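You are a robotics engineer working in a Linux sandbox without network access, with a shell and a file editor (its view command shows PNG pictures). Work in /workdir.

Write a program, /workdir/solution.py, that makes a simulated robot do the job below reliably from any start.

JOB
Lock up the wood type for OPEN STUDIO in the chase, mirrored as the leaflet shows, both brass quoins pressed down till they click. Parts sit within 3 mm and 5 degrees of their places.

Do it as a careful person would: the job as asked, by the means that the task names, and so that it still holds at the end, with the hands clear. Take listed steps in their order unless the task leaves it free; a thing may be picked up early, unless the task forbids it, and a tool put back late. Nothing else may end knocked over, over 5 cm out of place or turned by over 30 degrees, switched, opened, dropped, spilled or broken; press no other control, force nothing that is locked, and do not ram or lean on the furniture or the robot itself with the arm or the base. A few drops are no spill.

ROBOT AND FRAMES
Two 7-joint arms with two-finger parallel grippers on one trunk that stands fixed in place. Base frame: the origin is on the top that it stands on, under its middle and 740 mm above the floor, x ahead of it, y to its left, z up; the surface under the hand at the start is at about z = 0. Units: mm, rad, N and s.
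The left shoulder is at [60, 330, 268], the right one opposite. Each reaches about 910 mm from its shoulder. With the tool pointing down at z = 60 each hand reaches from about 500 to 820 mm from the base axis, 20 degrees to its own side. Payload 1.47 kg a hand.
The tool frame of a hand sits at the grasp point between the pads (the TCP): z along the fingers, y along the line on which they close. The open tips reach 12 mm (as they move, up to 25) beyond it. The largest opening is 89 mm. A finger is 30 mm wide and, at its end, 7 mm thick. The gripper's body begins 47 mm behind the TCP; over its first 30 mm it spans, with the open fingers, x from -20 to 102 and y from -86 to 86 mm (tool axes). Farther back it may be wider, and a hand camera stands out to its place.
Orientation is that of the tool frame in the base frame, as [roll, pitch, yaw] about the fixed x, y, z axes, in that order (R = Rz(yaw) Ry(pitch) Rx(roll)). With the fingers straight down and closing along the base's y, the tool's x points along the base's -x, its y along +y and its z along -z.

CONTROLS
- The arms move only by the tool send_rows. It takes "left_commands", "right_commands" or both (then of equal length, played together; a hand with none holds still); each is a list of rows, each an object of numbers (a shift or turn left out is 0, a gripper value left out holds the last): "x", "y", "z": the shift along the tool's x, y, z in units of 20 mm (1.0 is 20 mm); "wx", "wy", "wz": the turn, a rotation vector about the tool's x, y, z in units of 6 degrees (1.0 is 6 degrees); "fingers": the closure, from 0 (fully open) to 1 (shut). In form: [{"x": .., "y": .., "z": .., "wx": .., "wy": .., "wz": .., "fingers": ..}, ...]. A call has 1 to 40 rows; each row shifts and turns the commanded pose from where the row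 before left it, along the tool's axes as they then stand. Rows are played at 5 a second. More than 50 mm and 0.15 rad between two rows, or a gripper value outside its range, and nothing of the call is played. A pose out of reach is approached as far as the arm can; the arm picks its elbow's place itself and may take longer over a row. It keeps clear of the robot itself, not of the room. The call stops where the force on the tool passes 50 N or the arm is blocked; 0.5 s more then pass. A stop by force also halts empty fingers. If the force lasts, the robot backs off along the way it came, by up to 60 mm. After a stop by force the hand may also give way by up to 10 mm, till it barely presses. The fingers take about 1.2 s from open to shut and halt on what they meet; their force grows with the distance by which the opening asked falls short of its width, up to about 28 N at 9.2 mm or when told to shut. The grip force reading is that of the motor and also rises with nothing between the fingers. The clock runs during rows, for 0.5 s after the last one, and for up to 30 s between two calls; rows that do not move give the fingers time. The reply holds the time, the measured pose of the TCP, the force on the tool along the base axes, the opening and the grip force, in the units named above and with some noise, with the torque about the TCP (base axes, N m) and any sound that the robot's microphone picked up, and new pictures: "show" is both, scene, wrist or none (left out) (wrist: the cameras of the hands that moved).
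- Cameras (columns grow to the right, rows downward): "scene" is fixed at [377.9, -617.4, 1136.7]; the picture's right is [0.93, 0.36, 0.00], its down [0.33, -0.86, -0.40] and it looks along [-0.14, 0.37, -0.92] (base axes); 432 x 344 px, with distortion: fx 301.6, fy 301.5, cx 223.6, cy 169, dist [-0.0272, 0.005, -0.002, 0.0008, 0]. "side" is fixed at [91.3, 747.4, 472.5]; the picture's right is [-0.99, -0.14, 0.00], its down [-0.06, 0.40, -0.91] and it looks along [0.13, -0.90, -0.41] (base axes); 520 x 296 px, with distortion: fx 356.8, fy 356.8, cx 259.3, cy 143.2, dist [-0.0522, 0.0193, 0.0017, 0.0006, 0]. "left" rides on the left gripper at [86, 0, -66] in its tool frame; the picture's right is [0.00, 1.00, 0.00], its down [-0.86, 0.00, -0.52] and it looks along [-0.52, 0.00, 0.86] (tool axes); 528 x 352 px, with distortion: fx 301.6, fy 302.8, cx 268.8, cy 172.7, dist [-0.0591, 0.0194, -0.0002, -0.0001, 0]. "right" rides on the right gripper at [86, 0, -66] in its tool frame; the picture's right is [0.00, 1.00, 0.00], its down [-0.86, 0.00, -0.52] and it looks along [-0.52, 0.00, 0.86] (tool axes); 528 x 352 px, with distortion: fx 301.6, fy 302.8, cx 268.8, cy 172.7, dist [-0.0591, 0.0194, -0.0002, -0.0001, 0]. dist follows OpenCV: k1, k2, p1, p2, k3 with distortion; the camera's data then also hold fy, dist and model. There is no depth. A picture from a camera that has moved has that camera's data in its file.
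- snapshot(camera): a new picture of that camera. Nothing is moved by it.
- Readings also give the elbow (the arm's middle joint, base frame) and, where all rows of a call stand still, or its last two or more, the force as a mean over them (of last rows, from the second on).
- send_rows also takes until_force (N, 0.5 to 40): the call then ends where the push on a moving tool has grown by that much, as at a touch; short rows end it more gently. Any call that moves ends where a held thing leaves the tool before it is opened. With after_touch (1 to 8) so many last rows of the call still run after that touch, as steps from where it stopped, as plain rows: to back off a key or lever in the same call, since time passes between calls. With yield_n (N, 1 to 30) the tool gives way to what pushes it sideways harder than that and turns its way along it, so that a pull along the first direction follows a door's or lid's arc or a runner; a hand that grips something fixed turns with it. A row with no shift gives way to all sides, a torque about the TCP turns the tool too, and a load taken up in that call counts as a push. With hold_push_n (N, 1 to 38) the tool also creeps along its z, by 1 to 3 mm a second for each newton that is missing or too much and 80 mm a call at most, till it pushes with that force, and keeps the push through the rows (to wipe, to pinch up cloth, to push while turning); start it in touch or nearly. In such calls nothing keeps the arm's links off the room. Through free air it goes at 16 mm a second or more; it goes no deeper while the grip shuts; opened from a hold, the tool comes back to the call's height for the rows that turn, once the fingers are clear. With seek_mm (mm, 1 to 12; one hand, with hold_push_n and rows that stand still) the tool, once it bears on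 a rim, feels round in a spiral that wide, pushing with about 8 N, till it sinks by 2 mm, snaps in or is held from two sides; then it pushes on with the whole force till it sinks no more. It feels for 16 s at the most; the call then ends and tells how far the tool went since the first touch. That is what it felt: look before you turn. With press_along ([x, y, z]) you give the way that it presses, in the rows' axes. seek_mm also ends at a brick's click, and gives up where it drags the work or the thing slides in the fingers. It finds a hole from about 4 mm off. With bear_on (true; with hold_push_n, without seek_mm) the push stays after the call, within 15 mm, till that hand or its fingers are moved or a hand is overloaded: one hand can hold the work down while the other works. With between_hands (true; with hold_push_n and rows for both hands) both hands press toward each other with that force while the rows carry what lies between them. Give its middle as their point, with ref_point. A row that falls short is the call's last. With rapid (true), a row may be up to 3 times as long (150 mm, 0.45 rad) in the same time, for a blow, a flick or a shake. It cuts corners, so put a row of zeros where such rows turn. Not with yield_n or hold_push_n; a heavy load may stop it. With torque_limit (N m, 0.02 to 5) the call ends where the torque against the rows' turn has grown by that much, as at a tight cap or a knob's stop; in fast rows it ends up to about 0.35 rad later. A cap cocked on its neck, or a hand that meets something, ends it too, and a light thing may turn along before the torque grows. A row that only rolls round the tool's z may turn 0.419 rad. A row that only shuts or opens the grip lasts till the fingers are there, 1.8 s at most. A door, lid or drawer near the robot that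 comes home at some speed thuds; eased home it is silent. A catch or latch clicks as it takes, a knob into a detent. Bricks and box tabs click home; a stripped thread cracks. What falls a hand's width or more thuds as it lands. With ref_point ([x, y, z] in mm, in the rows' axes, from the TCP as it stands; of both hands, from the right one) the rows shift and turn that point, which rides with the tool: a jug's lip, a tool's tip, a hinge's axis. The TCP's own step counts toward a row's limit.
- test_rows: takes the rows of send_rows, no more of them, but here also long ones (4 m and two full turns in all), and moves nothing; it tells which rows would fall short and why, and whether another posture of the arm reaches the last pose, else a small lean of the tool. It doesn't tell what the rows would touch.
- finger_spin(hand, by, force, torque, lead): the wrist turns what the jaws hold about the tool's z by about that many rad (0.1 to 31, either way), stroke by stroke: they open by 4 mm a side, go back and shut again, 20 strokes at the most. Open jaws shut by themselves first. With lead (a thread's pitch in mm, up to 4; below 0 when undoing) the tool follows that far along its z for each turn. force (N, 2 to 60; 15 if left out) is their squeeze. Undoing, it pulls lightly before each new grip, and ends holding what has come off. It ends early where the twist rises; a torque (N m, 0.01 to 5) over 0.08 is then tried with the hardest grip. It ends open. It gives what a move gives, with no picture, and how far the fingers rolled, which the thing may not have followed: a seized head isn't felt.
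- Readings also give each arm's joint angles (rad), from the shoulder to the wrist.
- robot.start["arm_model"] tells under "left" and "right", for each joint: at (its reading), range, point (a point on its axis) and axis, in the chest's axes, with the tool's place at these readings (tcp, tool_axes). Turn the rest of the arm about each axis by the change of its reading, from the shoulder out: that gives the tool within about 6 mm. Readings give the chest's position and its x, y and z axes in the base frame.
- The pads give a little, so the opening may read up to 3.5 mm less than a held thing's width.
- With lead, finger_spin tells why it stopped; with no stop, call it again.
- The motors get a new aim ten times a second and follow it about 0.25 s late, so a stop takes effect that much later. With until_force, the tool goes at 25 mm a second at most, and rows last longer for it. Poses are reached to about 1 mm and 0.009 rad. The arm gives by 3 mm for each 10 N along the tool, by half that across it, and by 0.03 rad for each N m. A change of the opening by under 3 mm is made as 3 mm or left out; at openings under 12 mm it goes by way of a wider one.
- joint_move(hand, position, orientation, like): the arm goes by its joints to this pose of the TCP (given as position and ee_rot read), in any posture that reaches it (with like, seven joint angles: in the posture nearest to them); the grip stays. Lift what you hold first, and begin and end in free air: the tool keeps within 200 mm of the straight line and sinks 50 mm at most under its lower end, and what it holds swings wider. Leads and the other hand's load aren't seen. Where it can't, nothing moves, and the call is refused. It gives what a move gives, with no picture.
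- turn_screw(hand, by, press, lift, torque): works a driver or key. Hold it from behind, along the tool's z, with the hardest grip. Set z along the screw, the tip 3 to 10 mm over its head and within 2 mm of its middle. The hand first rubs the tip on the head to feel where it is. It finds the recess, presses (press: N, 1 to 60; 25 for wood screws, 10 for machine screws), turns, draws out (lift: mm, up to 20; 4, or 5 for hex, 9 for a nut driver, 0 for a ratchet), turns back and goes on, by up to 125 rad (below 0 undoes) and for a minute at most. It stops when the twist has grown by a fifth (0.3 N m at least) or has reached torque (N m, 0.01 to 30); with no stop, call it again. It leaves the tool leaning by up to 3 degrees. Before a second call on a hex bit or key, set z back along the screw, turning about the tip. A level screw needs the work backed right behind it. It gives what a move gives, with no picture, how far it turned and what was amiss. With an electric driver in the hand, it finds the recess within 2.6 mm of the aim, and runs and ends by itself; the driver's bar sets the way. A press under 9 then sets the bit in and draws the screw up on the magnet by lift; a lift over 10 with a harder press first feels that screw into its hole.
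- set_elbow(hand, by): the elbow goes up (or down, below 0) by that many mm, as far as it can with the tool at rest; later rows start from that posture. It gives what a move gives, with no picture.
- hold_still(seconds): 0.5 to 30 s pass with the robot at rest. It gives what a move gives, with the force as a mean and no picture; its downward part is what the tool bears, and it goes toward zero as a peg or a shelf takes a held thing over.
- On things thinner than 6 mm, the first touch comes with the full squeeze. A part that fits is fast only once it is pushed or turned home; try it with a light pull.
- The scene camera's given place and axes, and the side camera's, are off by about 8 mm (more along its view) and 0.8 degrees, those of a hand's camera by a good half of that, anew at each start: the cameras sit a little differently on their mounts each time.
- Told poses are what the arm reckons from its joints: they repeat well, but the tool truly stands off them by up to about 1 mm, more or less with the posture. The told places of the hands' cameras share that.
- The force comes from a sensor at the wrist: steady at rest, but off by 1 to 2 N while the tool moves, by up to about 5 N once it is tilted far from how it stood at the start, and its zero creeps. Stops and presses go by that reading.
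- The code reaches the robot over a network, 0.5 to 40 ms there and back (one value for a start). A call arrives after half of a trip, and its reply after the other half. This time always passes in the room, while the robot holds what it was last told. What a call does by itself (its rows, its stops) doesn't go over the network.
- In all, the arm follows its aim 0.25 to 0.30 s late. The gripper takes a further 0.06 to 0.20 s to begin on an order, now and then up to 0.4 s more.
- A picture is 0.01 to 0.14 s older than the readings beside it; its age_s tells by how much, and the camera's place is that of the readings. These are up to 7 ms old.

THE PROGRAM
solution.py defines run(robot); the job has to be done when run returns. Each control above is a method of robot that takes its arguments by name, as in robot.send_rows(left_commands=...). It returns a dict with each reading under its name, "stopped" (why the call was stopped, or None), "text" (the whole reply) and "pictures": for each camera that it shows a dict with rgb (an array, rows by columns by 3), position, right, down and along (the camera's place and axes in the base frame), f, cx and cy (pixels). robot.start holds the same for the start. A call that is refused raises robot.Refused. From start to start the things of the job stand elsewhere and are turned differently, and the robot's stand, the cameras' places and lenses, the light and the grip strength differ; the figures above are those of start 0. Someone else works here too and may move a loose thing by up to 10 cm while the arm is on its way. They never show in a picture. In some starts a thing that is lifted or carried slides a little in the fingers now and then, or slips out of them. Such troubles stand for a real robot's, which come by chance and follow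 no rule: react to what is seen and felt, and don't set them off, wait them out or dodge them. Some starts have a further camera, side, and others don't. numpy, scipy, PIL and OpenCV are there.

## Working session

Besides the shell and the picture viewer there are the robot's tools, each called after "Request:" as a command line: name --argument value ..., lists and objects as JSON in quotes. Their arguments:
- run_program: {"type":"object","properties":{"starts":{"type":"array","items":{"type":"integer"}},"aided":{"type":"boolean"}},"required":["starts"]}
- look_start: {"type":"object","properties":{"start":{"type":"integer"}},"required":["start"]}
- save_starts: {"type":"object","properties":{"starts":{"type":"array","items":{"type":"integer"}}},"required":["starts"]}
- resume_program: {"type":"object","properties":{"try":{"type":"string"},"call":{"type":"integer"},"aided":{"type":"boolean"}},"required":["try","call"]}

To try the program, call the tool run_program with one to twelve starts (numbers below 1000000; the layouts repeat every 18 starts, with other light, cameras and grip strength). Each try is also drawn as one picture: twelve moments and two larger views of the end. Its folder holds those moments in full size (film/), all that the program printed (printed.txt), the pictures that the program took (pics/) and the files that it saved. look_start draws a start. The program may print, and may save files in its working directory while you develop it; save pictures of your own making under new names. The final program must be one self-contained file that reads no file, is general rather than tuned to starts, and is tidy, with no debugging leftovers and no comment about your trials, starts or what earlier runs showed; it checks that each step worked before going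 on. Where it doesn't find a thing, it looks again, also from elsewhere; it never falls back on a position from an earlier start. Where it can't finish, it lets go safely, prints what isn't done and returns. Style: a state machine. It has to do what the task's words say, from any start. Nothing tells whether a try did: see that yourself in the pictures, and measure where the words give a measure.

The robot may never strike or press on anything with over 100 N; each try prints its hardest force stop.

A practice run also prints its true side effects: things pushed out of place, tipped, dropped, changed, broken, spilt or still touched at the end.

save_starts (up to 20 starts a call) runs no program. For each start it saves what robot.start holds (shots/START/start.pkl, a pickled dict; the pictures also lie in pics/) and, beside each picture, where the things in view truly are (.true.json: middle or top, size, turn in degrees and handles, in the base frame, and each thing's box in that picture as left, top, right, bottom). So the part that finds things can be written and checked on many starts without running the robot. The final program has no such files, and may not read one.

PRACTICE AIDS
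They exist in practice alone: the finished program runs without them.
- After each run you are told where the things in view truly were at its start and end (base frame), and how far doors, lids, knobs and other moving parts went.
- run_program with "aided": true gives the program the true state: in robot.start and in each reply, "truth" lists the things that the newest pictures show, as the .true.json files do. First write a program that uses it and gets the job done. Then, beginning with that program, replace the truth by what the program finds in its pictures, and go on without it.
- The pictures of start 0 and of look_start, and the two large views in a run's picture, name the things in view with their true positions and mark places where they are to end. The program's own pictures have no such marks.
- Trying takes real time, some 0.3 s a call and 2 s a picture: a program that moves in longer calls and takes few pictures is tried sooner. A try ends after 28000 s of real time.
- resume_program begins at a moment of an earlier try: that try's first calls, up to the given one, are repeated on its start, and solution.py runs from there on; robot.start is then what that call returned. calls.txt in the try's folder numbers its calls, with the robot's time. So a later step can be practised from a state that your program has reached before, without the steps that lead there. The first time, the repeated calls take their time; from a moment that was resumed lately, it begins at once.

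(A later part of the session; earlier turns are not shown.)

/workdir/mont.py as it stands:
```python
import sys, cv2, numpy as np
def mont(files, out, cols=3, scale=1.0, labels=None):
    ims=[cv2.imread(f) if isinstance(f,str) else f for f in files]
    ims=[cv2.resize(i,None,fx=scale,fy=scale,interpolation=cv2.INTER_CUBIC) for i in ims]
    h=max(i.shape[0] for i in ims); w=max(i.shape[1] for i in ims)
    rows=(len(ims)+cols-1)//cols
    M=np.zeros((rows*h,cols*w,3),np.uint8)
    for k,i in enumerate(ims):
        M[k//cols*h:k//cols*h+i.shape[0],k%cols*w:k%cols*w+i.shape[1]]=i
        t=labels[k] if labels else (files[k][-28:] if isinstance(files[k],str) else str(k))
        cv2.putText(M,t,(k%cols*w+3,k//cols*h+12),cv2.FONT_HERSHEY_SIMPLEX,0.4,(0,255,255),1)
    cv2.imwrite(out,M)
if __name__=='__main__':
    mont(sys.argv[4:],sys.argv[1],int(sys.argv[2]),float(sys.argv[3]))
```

View /workdir/v/a.png

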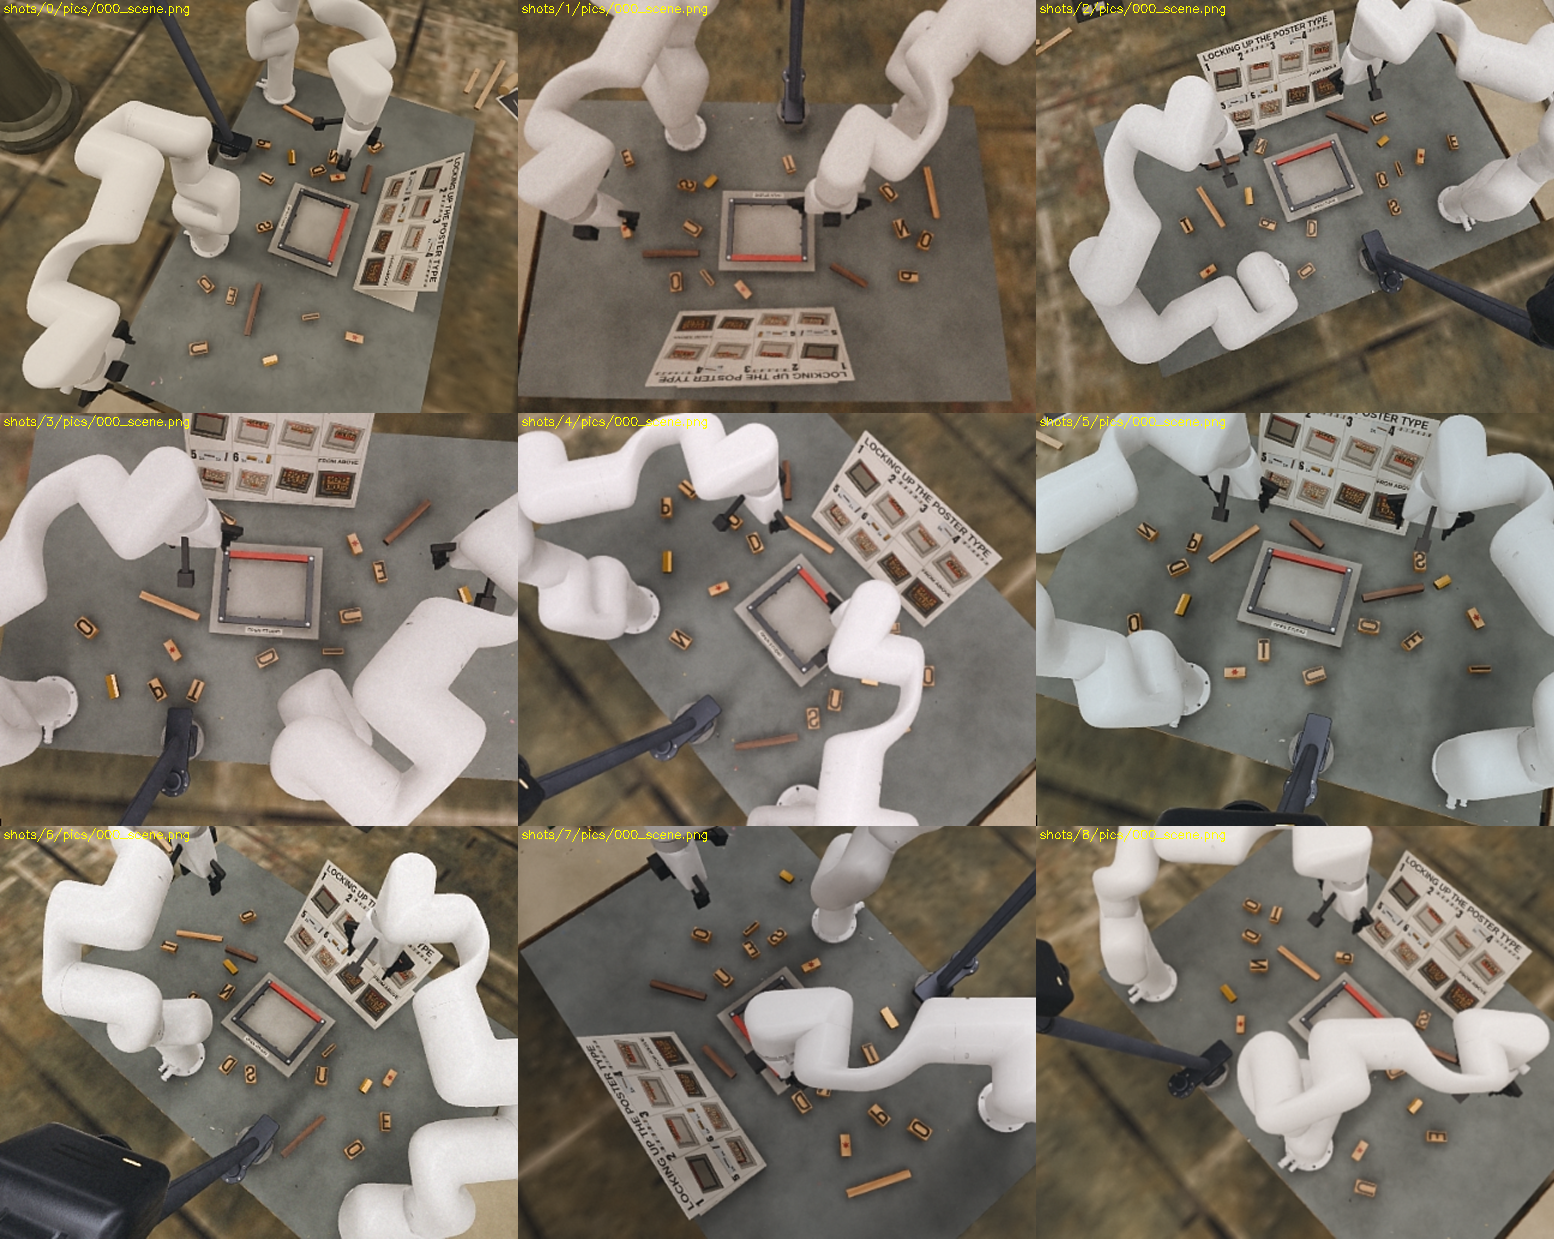

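View /workdir/v/b.png

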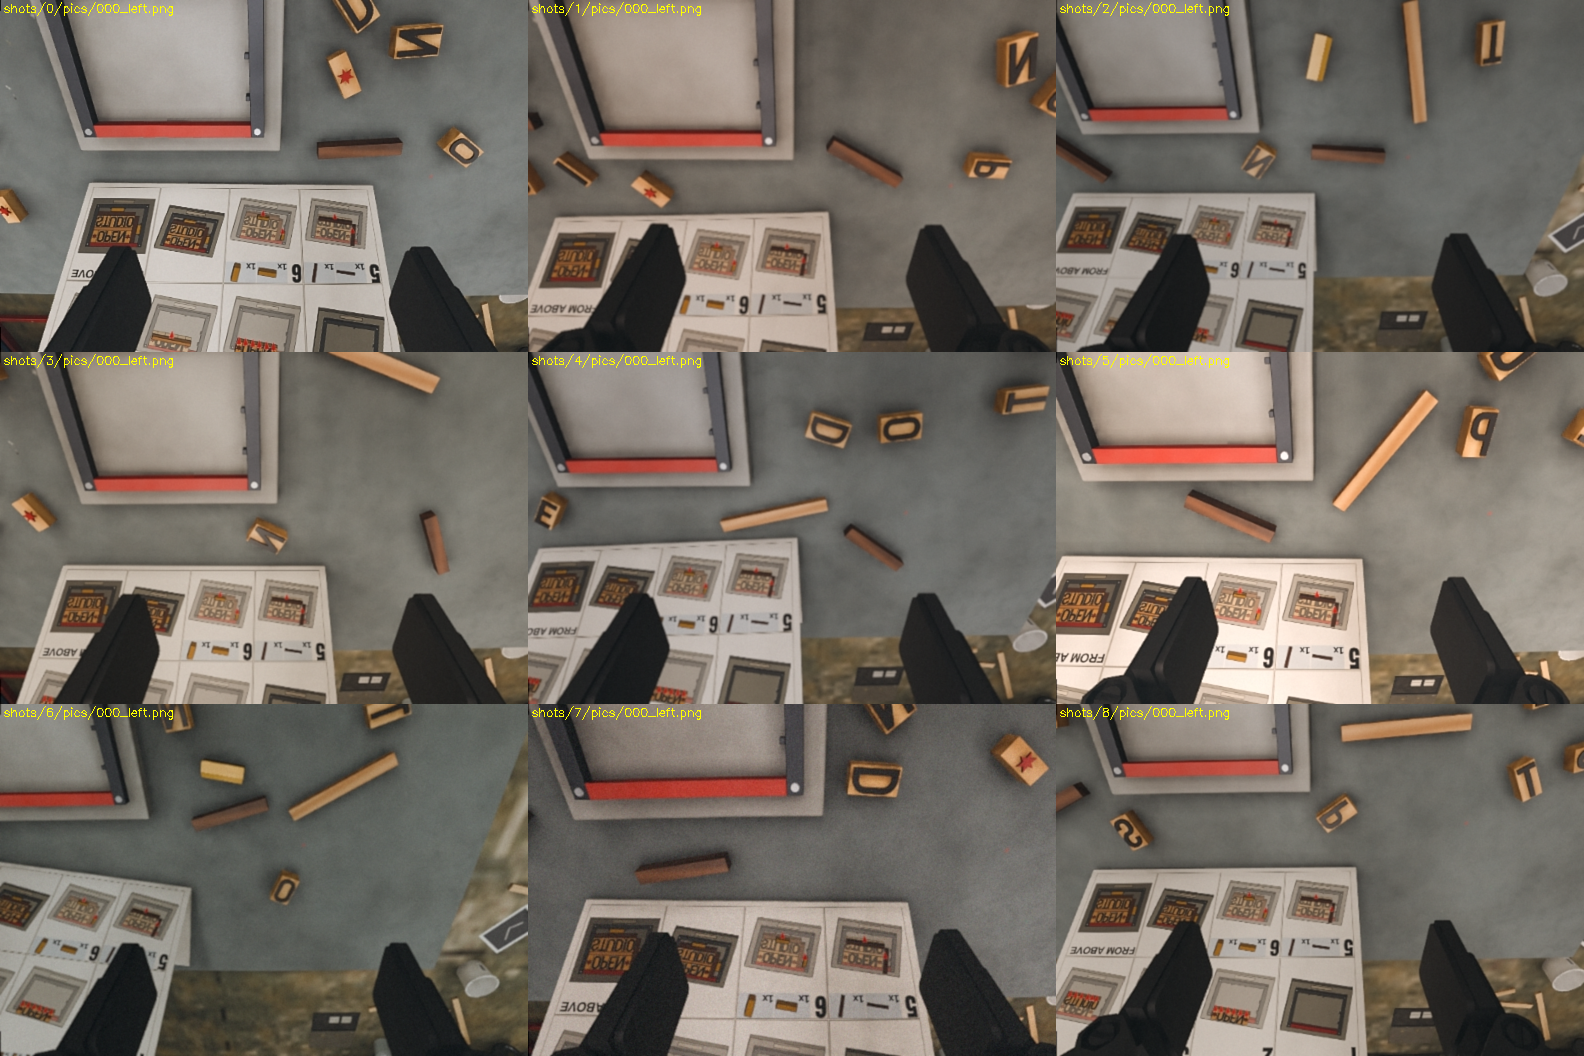

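View /workdir/v/c.png

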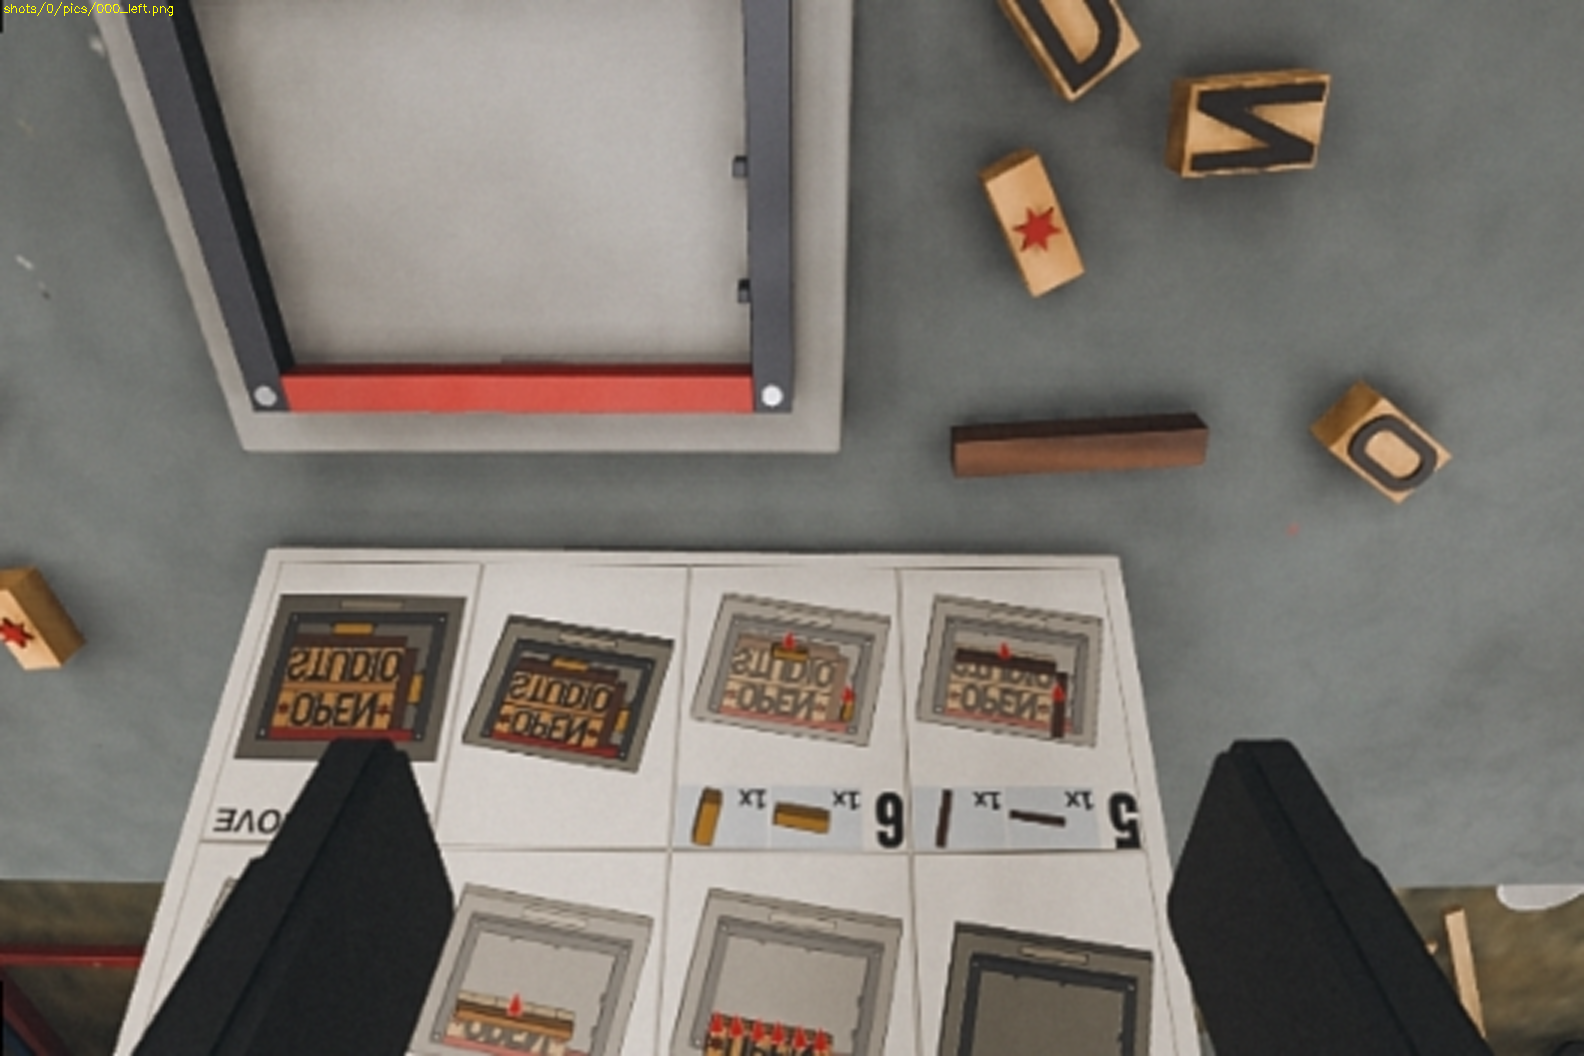

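```bash
cd /workdir; cat > tab.py <<'E'
import json,glob,pickle
for s in range(18):
    T={}
    for f in glob.glob(f'shots/{s}/pics/*.true.json'):
        for t in json.load(open(f))['things']:
            T[(t['name'],tuple(t['centre']))]=t
    d=pickle.load(open(f'shots/{s}/start.pkl','rb'))
    print('---',s,list(d['pictures']),d['left_position'],d['left_ee_rot'],d['right_position'],d['right_ee_rot'],d['chest position'], d['pictures']['left']['f'],d['pictures']['left']['rgb'].shape)
    print('  '+'; '.join(f"{k[0].replace('letter ','').replace(' block','')} {int(t['centre'][0])},{int(t['centre'][1])},{int(t['centre'][2])} y{int(t['yaw'])}"+(f" T{t['tilt']}" if t['tilt'] else '')+(str(t['size']) if s<1 or 'quoin' in k[0] and s<4 else '') for k,t in sorted(T.items())))
E
python3 tab.py
```

```text
--- 0 ['scene', 'right', 'left', 'side'] [387.7, -52.1, 313.8] [-3.14, 0.0, -3.141] [67.4, -730.3, 291.2] [-3.141, -0.002, 3.14] [-0.1, -0.2, 268.0] 301.6 (352, 528, 3)
  d 314,38,12 y-50[29.0, 50.0, 23.0]; e 203,-475,12 y10[25.0, 50.0, 23.0]; i 449,-446,12 y-60[13.0, 50.0, 23.0]; n 349,113,12 y5[32.0, 50.0, 23.0]; o 114,-471,12 y-114[30.0, 50.0, 23.0]; o 483,210,12 y146[30.0, 50.0, 23.0]; p 94,73,12 y96[27.0, 50.0, 23.0]; s 215,-227,12 y127[28.0, 50.0, 23.0]; t 156,-57,12 y-99[26.0, 50.0, 23.0]; u 173,-648,12 y-59[31.0, 50.0, 23.0]; long spacing bar 279,-486,9 y-82[158.0, 18.0, 18.0]; short quoin 380,-603,8 y-53 T90[16.0, 40.0, 22.0]; short spacing bar 486,70,9 y94[112.0, 18.0, 18.0]; star 388,36,12 y-61[22.0, 50.0, 23.0]; star 588,-457,12 y-83[22.0, 50.0, 23.0]; thin reglet 178,248,6 y-13 T90[158.0, 12.0, 18.0]
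--- 1 ['scene', 'right', 'left', 'side'] [385.9, 66.6, 285.8] [3.141, 0.0, -3.141] [419.3, -401.0, 287.2] [3.139, 0.0, 3.141] [-0.1, 0.1, 267.9] 301.6 (352, 528, 3)
  d 252,282,12 y-53; e 154,-497,12 y-65; i 506,-233,12 y-49; n 360,313,12 y-71; o 395,379,12 y65; o 518,-318,12 y98; p 496,323,12 y177; s 237,-309,12 y-13; t 168,-10,12 y-71; u 367,-285,12 y149; long spacing bar 440,-340,9 y-88; short quoin 224,-241,8 y-129 T90[16.0, 40.0, 22.0]; short spacing bar 494,158,9 y-119; star 372,-474,12 y109; star 537,-133,12 y-47; thin reglet 247,412,6 y-174 T90
--- 2 ['scene', 'right', 'left', 'side'] [347.1, 306.1, 351.3] [3.141, 0.0, 3.141] [454.0, -91.1, 276.4] [-3.142, 0.0, 3.14] [0.0, -0.1, 268.0] 301.6 (352, 528, 3)
  d 159,148,12 y66; e 261,-413,12 y78; i 240,-200,12 y-96; n 484,205,12 y-127; o 40,213,12 y-166; o 226,-131,12 y81; p 223,274,12 y-39; s 126,-130,12 y85; t 314,519,12 y-80; u 434,-214,12 y-178; long spacing bar 462,-107,9 y45; short quoin 352,-192,8 y20 T90[16.0, 40.0, 22.0]; short spacing bar 475,343,9 y86; star 150,499,12 y13; star 254,-287,12 y-120; thin reglet 346,428,6 y13 T90
--- 3 ['scene', 'right', 'left', 'side'] [389.4, -44.0, 316.3] [3.142, 0.0, -3.141] [382.8, -538.5, 307.7] [-3.142, 0.0, -3.142] [0.0, -0.1, 267.8] 301.6 (352, 528, 3)
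  d 202,-181,12 y30; e 435,-449,12 y-76; i 229,-340,12 y4; n 542,-51,12 y-29; o 151,-446,12 y104; o 246,266,12 y-37; p 109,75,12 y125; s 248,-602,12 y138; t 113,-17,12 y71; u 319,-379,12 y-167; long spacing bar 571,-515,9 y-43; short quoin 390,-662,8 y112 T90[16.0, 40.0, 22.0]; short spacing bar 558,203,9 y-153; star 206,47,12 y128; star 502,-382,12 y-64; thin reglet 315,67,6 y72 T90
--- 4 ['scene', 'right', 'left', 'side'] [407.3, 219.9, 327.5] [-3.142, -0.002, -3.14] [378.9, -99.4, 328.9] [3.142, 0.0, 3.14] [-0.1, -0.2, 267.9] 301.6 (352, 528, 3)
  d 412,264,12 y164; e 527,-137,12 y-128; i 521,-211,12 y1; n 102,190,12 y-164; o 408,353,12 y-173; o 517,-289,12 y-43; p 295,497,12 y142; s 228,-180,12 y144; t 373,498,12 y-172; u 299,-182,12 y-51; long spacing bar 102,-148,9 y-31; short quoin 400,-202,8 y38 T90; short spacing bar 594,347,9 y53; star 260,230,12 y-108; star 389,-332,12 y162; thin reglet 536,192,6 y103 T90
--- 5 ['scene', 'right', 'left', 'side'] [443.7, 274.4, 261.1] [3.141, 0.0, 3.141] [486.6, -105.3, 249.2] [3.14, -0.002, 3.14] [0.1, 0.2, 268.0] 301.6 (352, 528, 3)
  d 352,455,12 y-138; e 319,-168,12 y52; i 292,-335,12 y17; n 430,573,12 y159; o 177,503,12 y119; o 327,-57,12 y4; p 431,439,12 y89; s 534,-143,12 y104; t 200,174,12 y-74; u 173,40,12 y-147; long spacing bar 432,-96,9 y117; short quoin 494,-211,8 y-136 T90; short spacing bar 537,161,9 y63; star 128,223,12 y19; star 417,-306,12 y129; thin reglet 460,339,6 y144 T90
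--- 6 ['scene', 'right', 'left', 'side'] [376.4, 483.8, 357.9] [3.141, 0.0, -3.141] [461.2, 40.1, 339.1] [3.141, 0.0, 3.141] [0.1, -0.2, 268.1] 301.6 (352, 528, 3)
  d 122,207,12 y-86; e 280,-238,12 y126; i 348,7,12 y-97; n 295,370,12 y-82; o 164,-214,12 y-107; o 558,511,12 y67; p 204,436,12 y-83; s 142,138,12 y-45; t 298,631,12 y20; u 271,-23,12 y-57; long spacing bar 105,-86,9 y172; short quoin 331,-138,8 y94 T90; short spacing bar 431,429,9 y107; star 191,372,12 y82; star 392,-178,12 y95; thin reglet 395,586,6 y-60 T90
--- 7 ['scene', 'right', 'left', 'side'] [458.7, -61.8, 253.9] [-3.141, 0.0, -3.14] [381.2, -466.3, 305.2] [3.14, 0.0, 3.14] [0.1, -0.0, 268.0] 301.6 (352, 528, 3)
  d 450,13,12 y177; e 297,-404,12 y176; i 259,-456,12 y97; n 378,15,12 y-50; o 264,242,12 y15; o 381,-527,12 y-148; p 319,155,12 y6; s 218,-389,12 y94; t 234,23,12 y164; u 407,-382,12 y-172; long spacing bar 525,-430,9 y127; short quoin 73,-532,8 y14 T90; short spacing bar 552,-200,9 y99; star 199,-262,12 y79; star 431,158,12 y-35; thin reglet 424,275,6 y-21 T90
--- 8 ['scene', 'right', 'left', 'side'] [463.0, -21.3, 334.8] [-3.14, 0.0, -3.14] [405.0, -496.4, 310.1] [3.142, 0.0, -3.142] [-0.1, 0.0, 268.1] 301.6 (352, 528, 3)
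  d 365,245,12 y18; e 322,-546,12 y43; i 193,-306,12 y139; n 316,156,12 y-133; o 375,-348,12 y-107; o 437,325,12 y18; p 517,-2,12 y-143; s 541,-298,12 y-68; t 470,249,12 y122; u 90,-507,12 y-149; long spacing bar 512,-423,9 y-66; short quoin 341,-450,8 y94 T90; short spacing bar 154,-72,9 y169; star 148,-431,12 y-76; star 153,50,12 y137; thin reglet 409,81,6 y95 T90
--- 9 ['scene', 'right', 'left', 'side'] [448.2, 114.8, 263.1] [3.142, 0.0, 3.141] [373.5, -272.2, 299.7] [3.14, 0.002, -3.14] [-0.2, -0.1, 268.1] 301.6 (352, 528, 3)
  d 538,81,12 y83; e 379,-421,12 y76; i 277,-390,12 y141; n 140,229,12 y26; o 161,114,12 y-64; o 179,-446,12 y108; p 163,47,12 y51; s 378,-188,12 y121; t 293,218,12 y30; u 230,-283,12 y-136; long spacing bar 450,-284,9 y37; short quoin 286,-488,8 y4 T90; short spacing bar 502,324,9 y-169; star 162,-83,12 y179; star 277,295,12 y-150; thin reglet 494,179,6 y174 T90
--- 10 ['scene', 'right', 'left', 'side'] [372.0, 123.1, 337.4] [3.141, 0.0, 3.142] [351.0, -173.6, 356.5] [3.141, 0.0, -3.142] [-0.1, 0.1, 268.0] 301.6 (352, 528, 3)
  d 151,7,12 y178; e 454,-248,12 y-57; i 552,32,12 y5; n 300,387,12 y149; o 157,184,12 y39; o 194,-66,12 y-49; p 238,470,12 y-177; s 559,-102,12 y-117; t 313,212,12 y43; u 115,-197,12 y-50; long spacing bar 312,-158,9 y180; short quoin 300,-319,8 y-98 T90; short spacing bar 440,464,9 y-156; star 158,250,12 y-67; star 433,-398,12 y102; thin reglet 469,283,6 y122 T90
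--- 11 ['scene', 'right', 'left', 'side'] [491.3, 35.1, 357.6] [3.141, 0.0, -3.141] [467.0, -437.0, 290.5] [-3.141, 0.0, -3.141] [-0.0, 0.1, 267.8] 301.6 (352, 528, 3)
  d 386,47,12 y134; e 451,-364,12 y-154; i 195,-628,12 y130; n 519,22,12 y131; o 269,99,12 y-33; o 407,-617,12 y-163; p 204,44,12 y-178; s 177,-99,12 y43; t 308,25,12 y50; u 317,-517,12 y23; long spacing bar 113,-506,9 y38; short quoin 401,-512,8 y-63 T90; short spacing bar 368,150,9 y-72; star 374,-442,12 y144; star 507,182,12 y-86; thin reglet 208,216,6 y146 T90
--- 12 ['scene', 'right', 'left', 'side'] [469.3, 430.0, 326.3] [-3.14, 0.002, 3.135] [534.0, -69.9, 266.4] [-3.141, 0.0, 3.141] [0.1, -0.1, 267.9] 301.6 (352, 528, 3)
  d 263,345,12 y82; e 281,-46,12 y-127; i 398,-176,12 y54; n 153,402,12 y-35; o 312,539,12 y-10; o 523,-133,12 y-145; p 186,229,12 y-153; s 222,-194,12 y84; t 398,404,12 y-15; u 356,-356,12 y83; long spacing bar 500,-23,9 y-172; short quoin 194,-25,8 y128 T90; short spacing bar 483,368,9 y90; star 208,139,12 y168; star 546,454,12 y-102; thin reglet 515,207,6 y-80 T90
--- 13 ['scene', 'right', 'left', 'side'] [372.4, 484.7, 297.8] [3.142, 0.002, 3.14] [462.6, 8.9, 283.8] [3.142, 0.0, 3.141] [0.1, -0.0, 267.9] 301.6 (352, 528, 3)
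  d 143,505,12 y172; e 106,95,12 y-89; i 412,-220,12 y128; n 447,376,12 y120; o 240,-309,12 y117; o 286,508,12 y-68; p 325,371,12 y158; s 502,-166,12 y144; t 447,313,12 y69; u 486,-18,12 y50; long spacing bar 377,-89,9 y-116; short quoin 133,-191,8 y-17 T90; short spacing bar 486,453,9 y-171; star 97,3,12 y-157; star 501,123,12 y-180; thin reglet 462,590,6 y-109 T90
--- 14 ['scene', 'right', 'left', 'side'] [436.9, 468.9, 248.3] [-3.142, 0.0, 3.142] [462.6, 4.7, 269.1] [3.142, 0.0, -3.142] [-0.1, -0.1, 268.1] 301.6 (352, 528, 3)
  d 405,529,12 y47; e 106,-191,12 y-49; i 258,-292,12 y-85; n 180,250,12 y88; o 197,-211,12 y2; o 381,446,12 y37; p 202,186,12 y111; s 518,-39,12 y-68; t 156,545,12 y92; u 531,-111,12 y39; long spacing bar 512,-220,9 y-149; short quoin 168,-101,8 y-45 T90; short spacing bar 570,445,9 y-49; star 242,423,12 y146; star 400,-83,12 y73; thin reglet 522,294,6 y-103 T90
--- 15 ['scene', 'right', 'left', 'side'] [429.7, 172.0, 275.6] [-3.142, 0.0, 3.141] [418.7, -196.8, 277.2] [-3.142, 0.0, 3.142] [-0.0, -0.0, 268.0] 301.6 (352, 528, 3)
  d 468,317,12 y165; e 514,-211,12 y134; i 305,-162,12 y147; n 118,127,12 y-62; o 200,-257,12 y136; o 298,254,12 y-64; p 553,83,12 y147; s 529,-107,12 y-155; t 483,391,12 y153; u 481,-300,12 y-106; long spacing bar 180,-135,9 y-57; short quoin 266,-266,8 y103 T90; short spacing bar 214,333,9 y-89; star 204,66,12 y37; star 296,-464,12 y-157; thin reglet 549,283,6 y-81 T90
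--- 16 ['scene', 'right', 'left', 'side'] [362.7, 528.3, 351.8] [3.142, 0.0, -3.142] [384.8, 70.8, 324.9] [-3.14, 0.0, 3.142] [-0.1, -0.0, 267.9] 301.6 (352, 528, 3)
  d 362,433,12 y56; e 548,-10,12 y-116; i 409,-62,12 y-150; n 326,674,12 y-174; o 115,-75,12 y-172; o 190,391,12 y-148; p 240,601,12 y144; s 539,250,12 y44; t 247,12,12 y-11; u 298,-193,12 y-121; long spacing bar 438,-161,9 y35; short quoin 331,11,8 y63 T90; short spacing bar 297,516,9 y87; star 190,290,12 y3; star 528,469,12 y72; thin reglet 471,629,6 y131 T90
--- 17 ['scene', 'right', 'left', 'side'] [368.6, 131.7, 329.1] [-3.14, 0.0, 3.141] [399.1, -234.4, 297.9] [3.141, 0.002, -3.141] [-0.0, 0.0, 268.1] 301.6 (352, 528, 3)
  d 192,8,12 y-118; e 534,-221,12 y157; i 236,-431,12 y113; n 678,150,12 y48; o 525,-290,12 y2; o 525,254,12 y-124; p 280,236,12 y179; s 186,-265,12 y106; t 141,175,12 y-53; u 384,-337,12 y4; long spacing bar 435,-335,9 y-97; short quoin 259,-245,8 y136 T90; short spacing bar 492,149,9 y78; star 199,-356,12 y98; star 323,135,12 y158; thin reglet 438,459,6 y-37 T90
```

Request:
look_start --start 3

```text
clock: 0.0
left_position: [389.4, -44.0, 316.3]
left_ee_rot: [3.142, 0.0, -3.141]
left_contact_force: [0.0, 0.0, 0.0]
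left_moment: [0.0, 0.0, 0.0]
left_width: 88.8
left_grasp_force: 0.1
left_joint angles: [0.766, 0.065, 0.087, 1.712, -0.005, 1.367, -2.288]
left_elbow: [108.0, 278.0, 557.0]
right_position: [382.8, -538.5, 307.7]
right_ee_rot: [-3.142, 0.0, -3.142]
right_contact_force: [0.0, 0.0, 0.0]
right_moment: [0.0, 0.0, 0.0]
right_width: 88.8
right_grasp_force: 0.1
right_joint angles: [-0.99, -0.346, 0.354, 2.136, 0.12, 1.333, 2.457]
right_elbow: [46.0, -276.1, 560.1]
chest position: [0.0, -0.1, 267.8]
chest axes: [[1.0, -0.0002, 0.0], [0.0002, 1.0, 0.0], [0.0, 0.0, 1.0]]
pictures: runs/002_start3/pics/000_scene.png, runs/002_start3/pics/000_right.png, runs/002_start3/pics/000_left.png, runs/002_start3/pics/000_side.png
```

```bash
cd /workdir; python3 mont.py v/a.png 2 1.6 runs/002_start3/pics/000_{scene,right,left,side}.png; python3 mont.py v/b.png 3 1.0 shots/{0,1,2,3,4,5,6,7,8}/pics/000_side.png
```

```text
(no output)
```

View /workdir/v/a.png

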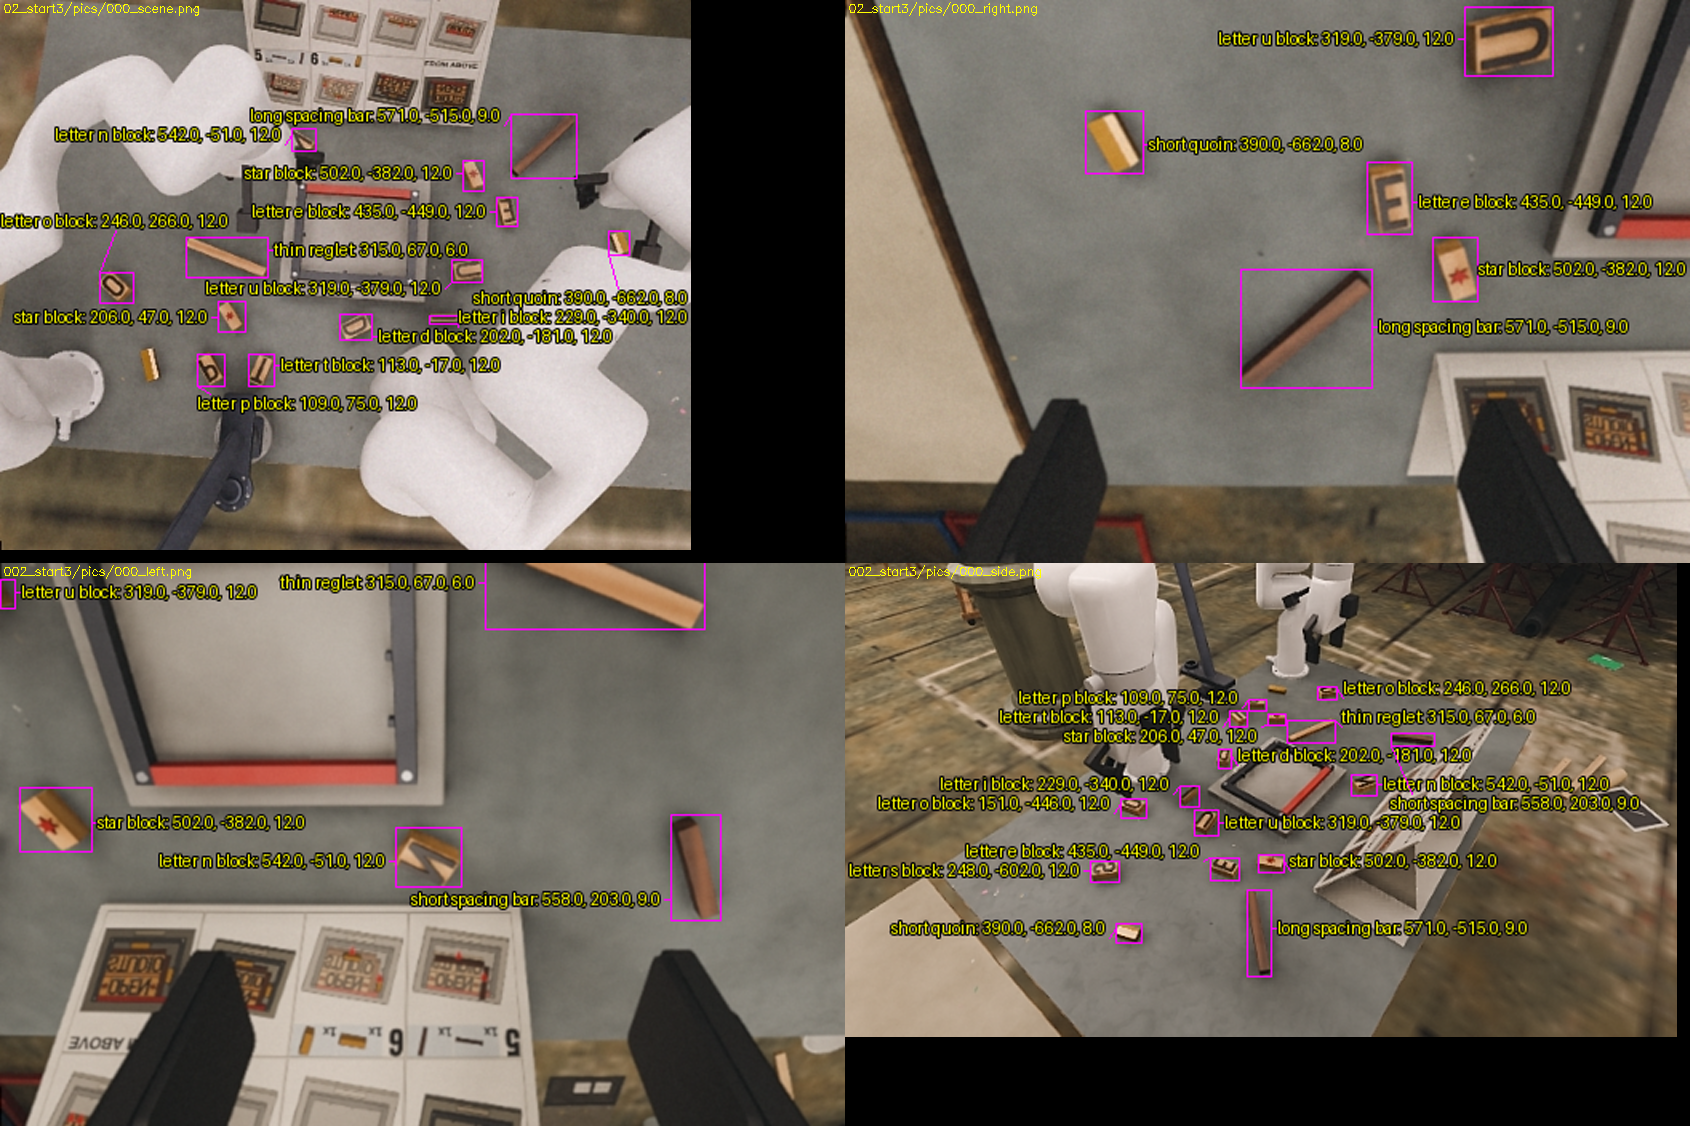

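View /workdir/v/b.png

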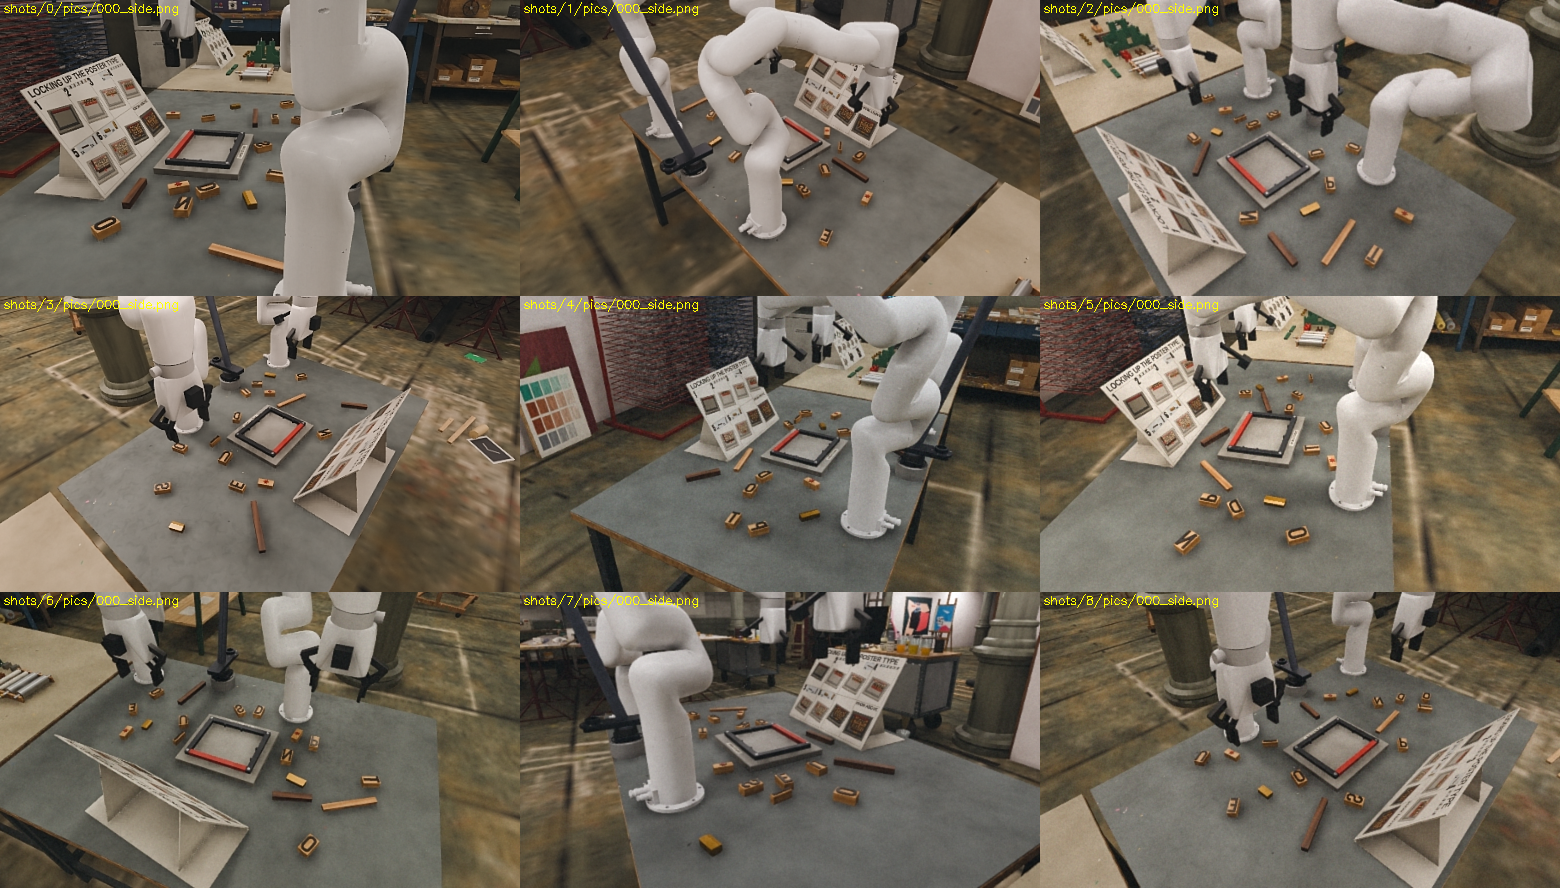

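```bash
cd /workdir; cat > geo.py <<'E'
import numpy as np, cv2, json, pickle
from scipy.spatial.transform import Rotation as Rot
def loadpic(path):
    d=json.load(open(path[:-4]+'.json'))
    d={k:(np.array(v) if isinstance(v,list) else v) for k,v in d.items()}
    d['rgb']=cv2.imread(path)[:,:,::-1].copy()
    return d
def KD(p):
    return np.array([[p['f'],0,p['cx']],[0,p.get('fy',p['f']),p['cy']],[0,0,1.]]),np.array(p.get('dist',[0]*5),float)
def ray(p,uv):
    K,D=KD(p)
    n=cv2.undistortPoints(np.array(uv,float).reshape(-1,1,2),K,D).reshape(-1,2)
    return n[:,:1]*p['right']+n[:,1:]*p['down']+p['along']
def onz(p,uv,z):
    r=ray(p,uv); t=(z-p['position'][2])/r[:,2]
    return p['position']+r*t[:,None]
def proj(p,X):
    K,D=KD(p)
    X=np.array(X,float).reshape(-1,3)-p['position']
    c=X@np.array([p['right'],p['down'],p['along']]).T
    return cv2.projectPoints(c,np.zeros(3),np.zeros(3),K,D)[0].reshape(-1,2)
def tri(obs):
    A=np.zeros((3,3));b=np.zeros(3)
    for p,uv in obs:
        r=ray(p,uv)[0]; r/=np.linalg.norm(r); M=np.eye(3)-np.outer(r,r); A+=M;b+=M@p['position']
    return np.linalg.solve(A,b)
E
python3 -c "
from geo import *
L=loadpic('shots/0/pics/000_left.png');S=loadpic('shots/0/pics/000_scene.png');D=loadpic('shots/0/pics/000_side.png')
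print(tri([(L,(90,183)),(S,(295,242))]), tri([(L,(373,186)),(S,(323,146)),(D,(107,197))]))
print('top',tri([(S,(386,127)),(D,(18,90))]),tri([(S,(363,243)),(D,(117,56))]))
print(onz(L,[(88,132),(257,132)],28))
"
```

```text
[ 556.1025016  -334.17398052   -9.97054488] [549.87760083  94.95997882  12.27835443]
top [706.02339989  87.98126155 264.34250668] [ 703.58968782 -331.62507648  262.77294089]
[[ 452.81597682 -285.23696548   28.        ]
 [ 453.71862009  -67.42933597   28.        ]]
```

```bash
cd /workdir; cat > explib.py <<'E'
import numpy as np, cv2, time, pickle
from scipy.spatial.transform import Rotation as Rot

def rpy(r): return Rot.from_euler('xyz', r).as_matrix()
def rz(a): return Rot.from_euler('z', a).as_matrix()
def ry(a): return Rot.from_euler('y', a).as_matrix()
def rx(a): return Rot.from_euler('x', a).as_matrix()
DOWN = np.diag([-1., 1, -1])
def down(yaw=0., tilt=0.): return rz(np.radians(yaw)) @ ry(-np.radians(tilt)) @ DOWN

class Bot:
    def __init__(s, robot):
        s.r = robot; s.last = robot.start
        s.cmd = {h: s.pose(h) for h in ('left', 'right')}
    def pose(s, h):
        return np.array(s.last[h + '_position'], float), rpy(s.last[h + '_ee_rot'])
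    def rows(s, p0, R0, p1, R1, step=45., turn=0.14, n=1):
        w = Rot.from_matrix(R0.T @ R1).as_rotvec()
        n = max(n, int(np.ceil(max(np.linalg.norm(p1 - p0) / step, np.linalg.norm(w) / turn))))
        out = []; R = R0
        for i in range(n):
            d = R.T @ (p1 - p0) / n / 20; v = np.degrees(w / n) / 6
            out.append(dict(x=d[0], y=d[1], z=d[2], wx=v[0], wy=v[1], wz=v[2]))
            R = R @ Rot.from_rotvec(w / n).as_matrix()
        return [{k: float(v) for k, v in r.items()} for r in out]
    def go(s, h, *way, fingers=None, step=45., still=0, n=1, **kw):
        p, R = s.pose(h); rows = []
        for p1, R1 in way:
            p1 = np.array(p1, float)
            rows += s.rows(p, R, p1, R1, step, n=n); p, R = p1, R1
        rows += [dict(x=0.) for _ in range(still)]
        if fingers is not None: rows[0]['fingers'] = fingers
        while len(rows) > 40:
            s.last = s.r.send_rows(**{h + '_commands': rows[:40]}); rows = rows[40:]
        s.last = s.r.send_rows(**{h + '_commands': rows}, **kw)
        q, Q = s.pose(h)
        print(f"{s.last['clock']:.1f} {h} at {q} err {np.round(q-p,1)} rot {np.round(np.degrees(Rot.from_matrix(Q@R.T).as_rotvec()),2)} F {s.last[h+'_contact_force']} w {s.last[h+'_width']} g {s.last[h+'_grasp_force']} stop {s.last['stopped']}")
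        return s.last
E
cat > e1.py <<'E'
def run(robot):
    b = Bot(robot)
    print(len(robot.start.get('truth', [])), robot.start.get('truth'))
    r = b.go('left', ((400, -170, 200), down()), show='wrist', still=2); print(r['text']); print(r.keys())
    r = b.go('left', ((380, -170, 110), down()), show='wrist', still=2)
    r = b.go('left', ((330, -170, 130), down(0,-25)), show='wrist', still=2)
    r = b.go('left', ((440, -170, 200), down(0,28)), show='wrist', still=2)
    for y in (-275, -170, -65, 40):
        b.go('left', ((548, y, 128), down(0, 28)), show='wrist', still=2)
    for y in (40, -65, -170, -275):
        b.go('left', ((606, y, 225), down(0, 28)), show='wrist', still=2)
    r = b.go('left', ((400, -100, 260), down()), show='both', still=2)
    print(r['text'])
    for i in range(5):
        r = robot.send_rows(left_commands=[dict(x=0)]); print(r['left_position'], r['left_ee_rot'], r['clock'])
    print(robot.test_rows(left_commands=[dict(x=-30)]))
E
cat explib.py e1.py > solution.py
```

```text
(no output)
```

Request:
run_program --starts '[0]' --aided true

```text
start 0: the program ran to its end; ended at 26 s after 19 calls; force stops 0; side effects: none; picture: runs/003_start0/film.png
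truly, at the start (base frame, mm): star block middle [388.0, 36.0, 12.0], turned -61.0 degrees; letter o block middle [114.0, -471.0, 12.0], turned -114.0 degrees; letter p block middle [94.0, 73.0, 12.0], turned 96.0 degrees; letter e block middle [203.0, -475.0, 12.0], turned 10.0 degrees; letter n block middle [349.0, 113.0, 12.0], turned 5.0 degrees; star block middle [588.0, -457.0, 12.0], turned -83.0 degrees; letter s block middle [215.0, -227.0, 12.0], turned 127.0 degrees; letter t block middle [156.0, -57.0, 12.0], turned -99.0 degrees; letter u block middle [173.0, -648.0, 12.0], turned -59.0 degrees; letter d block middle [314.0, 38.0, 12.0], turned -50.0 degrees; letter i block middle [449.0, -446.0, 12.0], turned -60.0 degrees; letter o block middle [483.0, 210.0, 12.0], turned 146.0 degrees; thin reglet middle [178.0, 248.0, 6.0], turned -13.0 degrees; long spacing bar middle [279.0, -486.0, 9.0], turned -82.0 degrees; short spacing bar middle [486.0, 70.0, 9.0], turned 94.0 degrees; short quoin middle [380.0, -603.0, 8.0], turned -53.0 degrees
truly, at the end (base frame, mm): star block middle [388.0, 36.0, 12.0], turned -61.0 degrees; letter o block middle [114.0, -471.0, 12.0], turned -114.0 degrees; letter p block middle [94.0, 73.0, 12.0], turned 96.0 degrees; letter e block middle [203.0, -475.0, 12.0], turned 10.0 degrees; letter n block middle [349.0, 113.0, 12.0], turned 5.0 degrees; star block middle [588.0, -457.0, 12.0], turned -83.0 degrees; letter s block middle [215.0, -227.0, 12.0], turned 127.0 degrees; letter t block middle [156.0, -57.0, 12.0], turned -99.0 degrees; letter u block middle [173.0, -648.0, 12.0], turned -59.0 degrees; letter d block middle [314.0, 38.0, 12.0], turned -50.0 degrees; letter i block middle [449.0, -446.0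, 12.0], turned -60.0 degrees; letter o block middle [483.0, 210.0, 12.0], turned 146.0 degrees; thin reglet middle [178.0, 248.0, 6.0], turned -13.0 degrees; long spacing bar middle [279.0, -486.0, 9.0], turned -82.0 degrees; short spacing bar middle [486.0, 70.0, 9.0], turned 94.0 degrees; short quoin middle [380.0, -603.0, 8.0], turned -53.0 degrees
retched; short by 413.0 mm and 0.0 rad; no clear posture reaches the last pose from here)', 'left hand would fall short': 'row 1 (row 1: the arm is stretched; short by 413.0 mm and 0.0 rad; no clear posture reaches the last pose from here)', 'truth': [{'name': 'star block', 'centre': [388.0, 36.0, 12.0], 'size': [22.0, 50.0, 23.0], 'yaw': -61.0, 'tilt': 0, 'foot_top_z': [0.0, 23.0]}, {'name': 'letter o block', 'centre': [114.0, -471.0, 12.0], 'size': [30.0, 50.0, 23.0], 'yaw': -114.0, 'tilt': 0, 'foot_top_z': [0.0, 23.0]}, {'name': 'letter p block', 'centre': [94.0, 73.0, 12.0], 'size': [27.0, 50.0, 23.0], 'yaw': 96.0, 'tilt': 0, 'foot_top_z': [0.0, 23.0]}, {'name': 'letter e block', 'centre': [203.0, -475.0, 12.0], 'size': [25.0, 50.0, 23.0], 'yaw': 10.0, 'tilt': 0, 'foot_top_z': [0.0, 23.0]}, {'name': 'letter n block', 'centre': [349.0, 113.0, 12.0], 'size': [32.0, 50.0, 23.0], 'yaw': 5.0, 'tilt': 0, 'foot_top_z': [0.0, 23.0]}, {'name': 'star block', 'centre': [588.0, -457.0, 12.0], 'size': [22.0, 50.0, 23.0], 'yaw': -83.0, 'tilt': 0, 'foot_top_z': [0.0, 23.0]}, {'name': 'letter s block', 'centre': [215.0, -227.0, 12.0], 'size': [28.0, 50.0, 23.0], 'yaw': 127.0, 'tilt': 0, 'foot_top_z': [0.0, 23.0]}, {'name': 'letter t block', 'centre': [156.0, -57.0, 12.0], 'size': [26.0, 50.0, 23.0], 'yaw': -99.0, 'tilt': 0, 'foot_top_z': [0.0, 23.0]}, {'name': 'letter u block', 'centre': [173.0, -648.0, 12.0], 'size': [31.0, 50.0, 23.0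], 'yaw': -59.0, 'tilt': 0, 'foot_top_z': [0.0, 23.0]}, {'name': 'letter d block', 'centre': [314.0, 38.0, 12.0], 'size': [29.0, 50.0, 23.0], 'yaw': -50.0, 'tilt': 0, 'foot_top_z': [0.0, 23.0]}, {'name': 'letter i block', 'centre': [449.0, -446.0, 12.0], 'size': [13.0, 50.0, 23.0], 'yaw': -60.0, 'tilt': 0, 'foot_top_z': [0.0, 23.0]}, {'name': 'letter o block', 'centre': [483.0, 210.0, 12.0], 'size': [30.0, 50.0, 23.0], 'yaw': 146.0, 'tilt': 0, 'foot_top_z': [0.0, 23.0]}, {'name': 'thin reglet', 'centre': [178.0, 248.0, 6.0], 'size': [158.0, 12.0, 18.0], 'yaw': -13.0, 'tilt': 90, 'foot_top_z': [0.0, 12.0]}, {'name': 'long spacing bar', 'centre': [279.0, -486.0, 9.0], 'size': [158.0, 18.0, 18.0], 'yaw': -82.0, 'tilt': 0, 'foot_top_z': [0.0, 18.0]}, {'name': 'short spacing bar', 'centre': [486.0, 70.0, 9.0], 'size': [112.0, 18.0, 18.0], 'yaw': 94.0, 'tilt': 0, 'foot_top_z': [0.0, 18.0]}, {'name': 'short quoin', 'centre': [380.0, -603.0, 8.0], 'size': [16.0, 40.0, 22.0], 'yaw': -53.0, 'tilt': 90, 'foot_top_z': [0.0, 16.0]}], 'pictures': {}}
```

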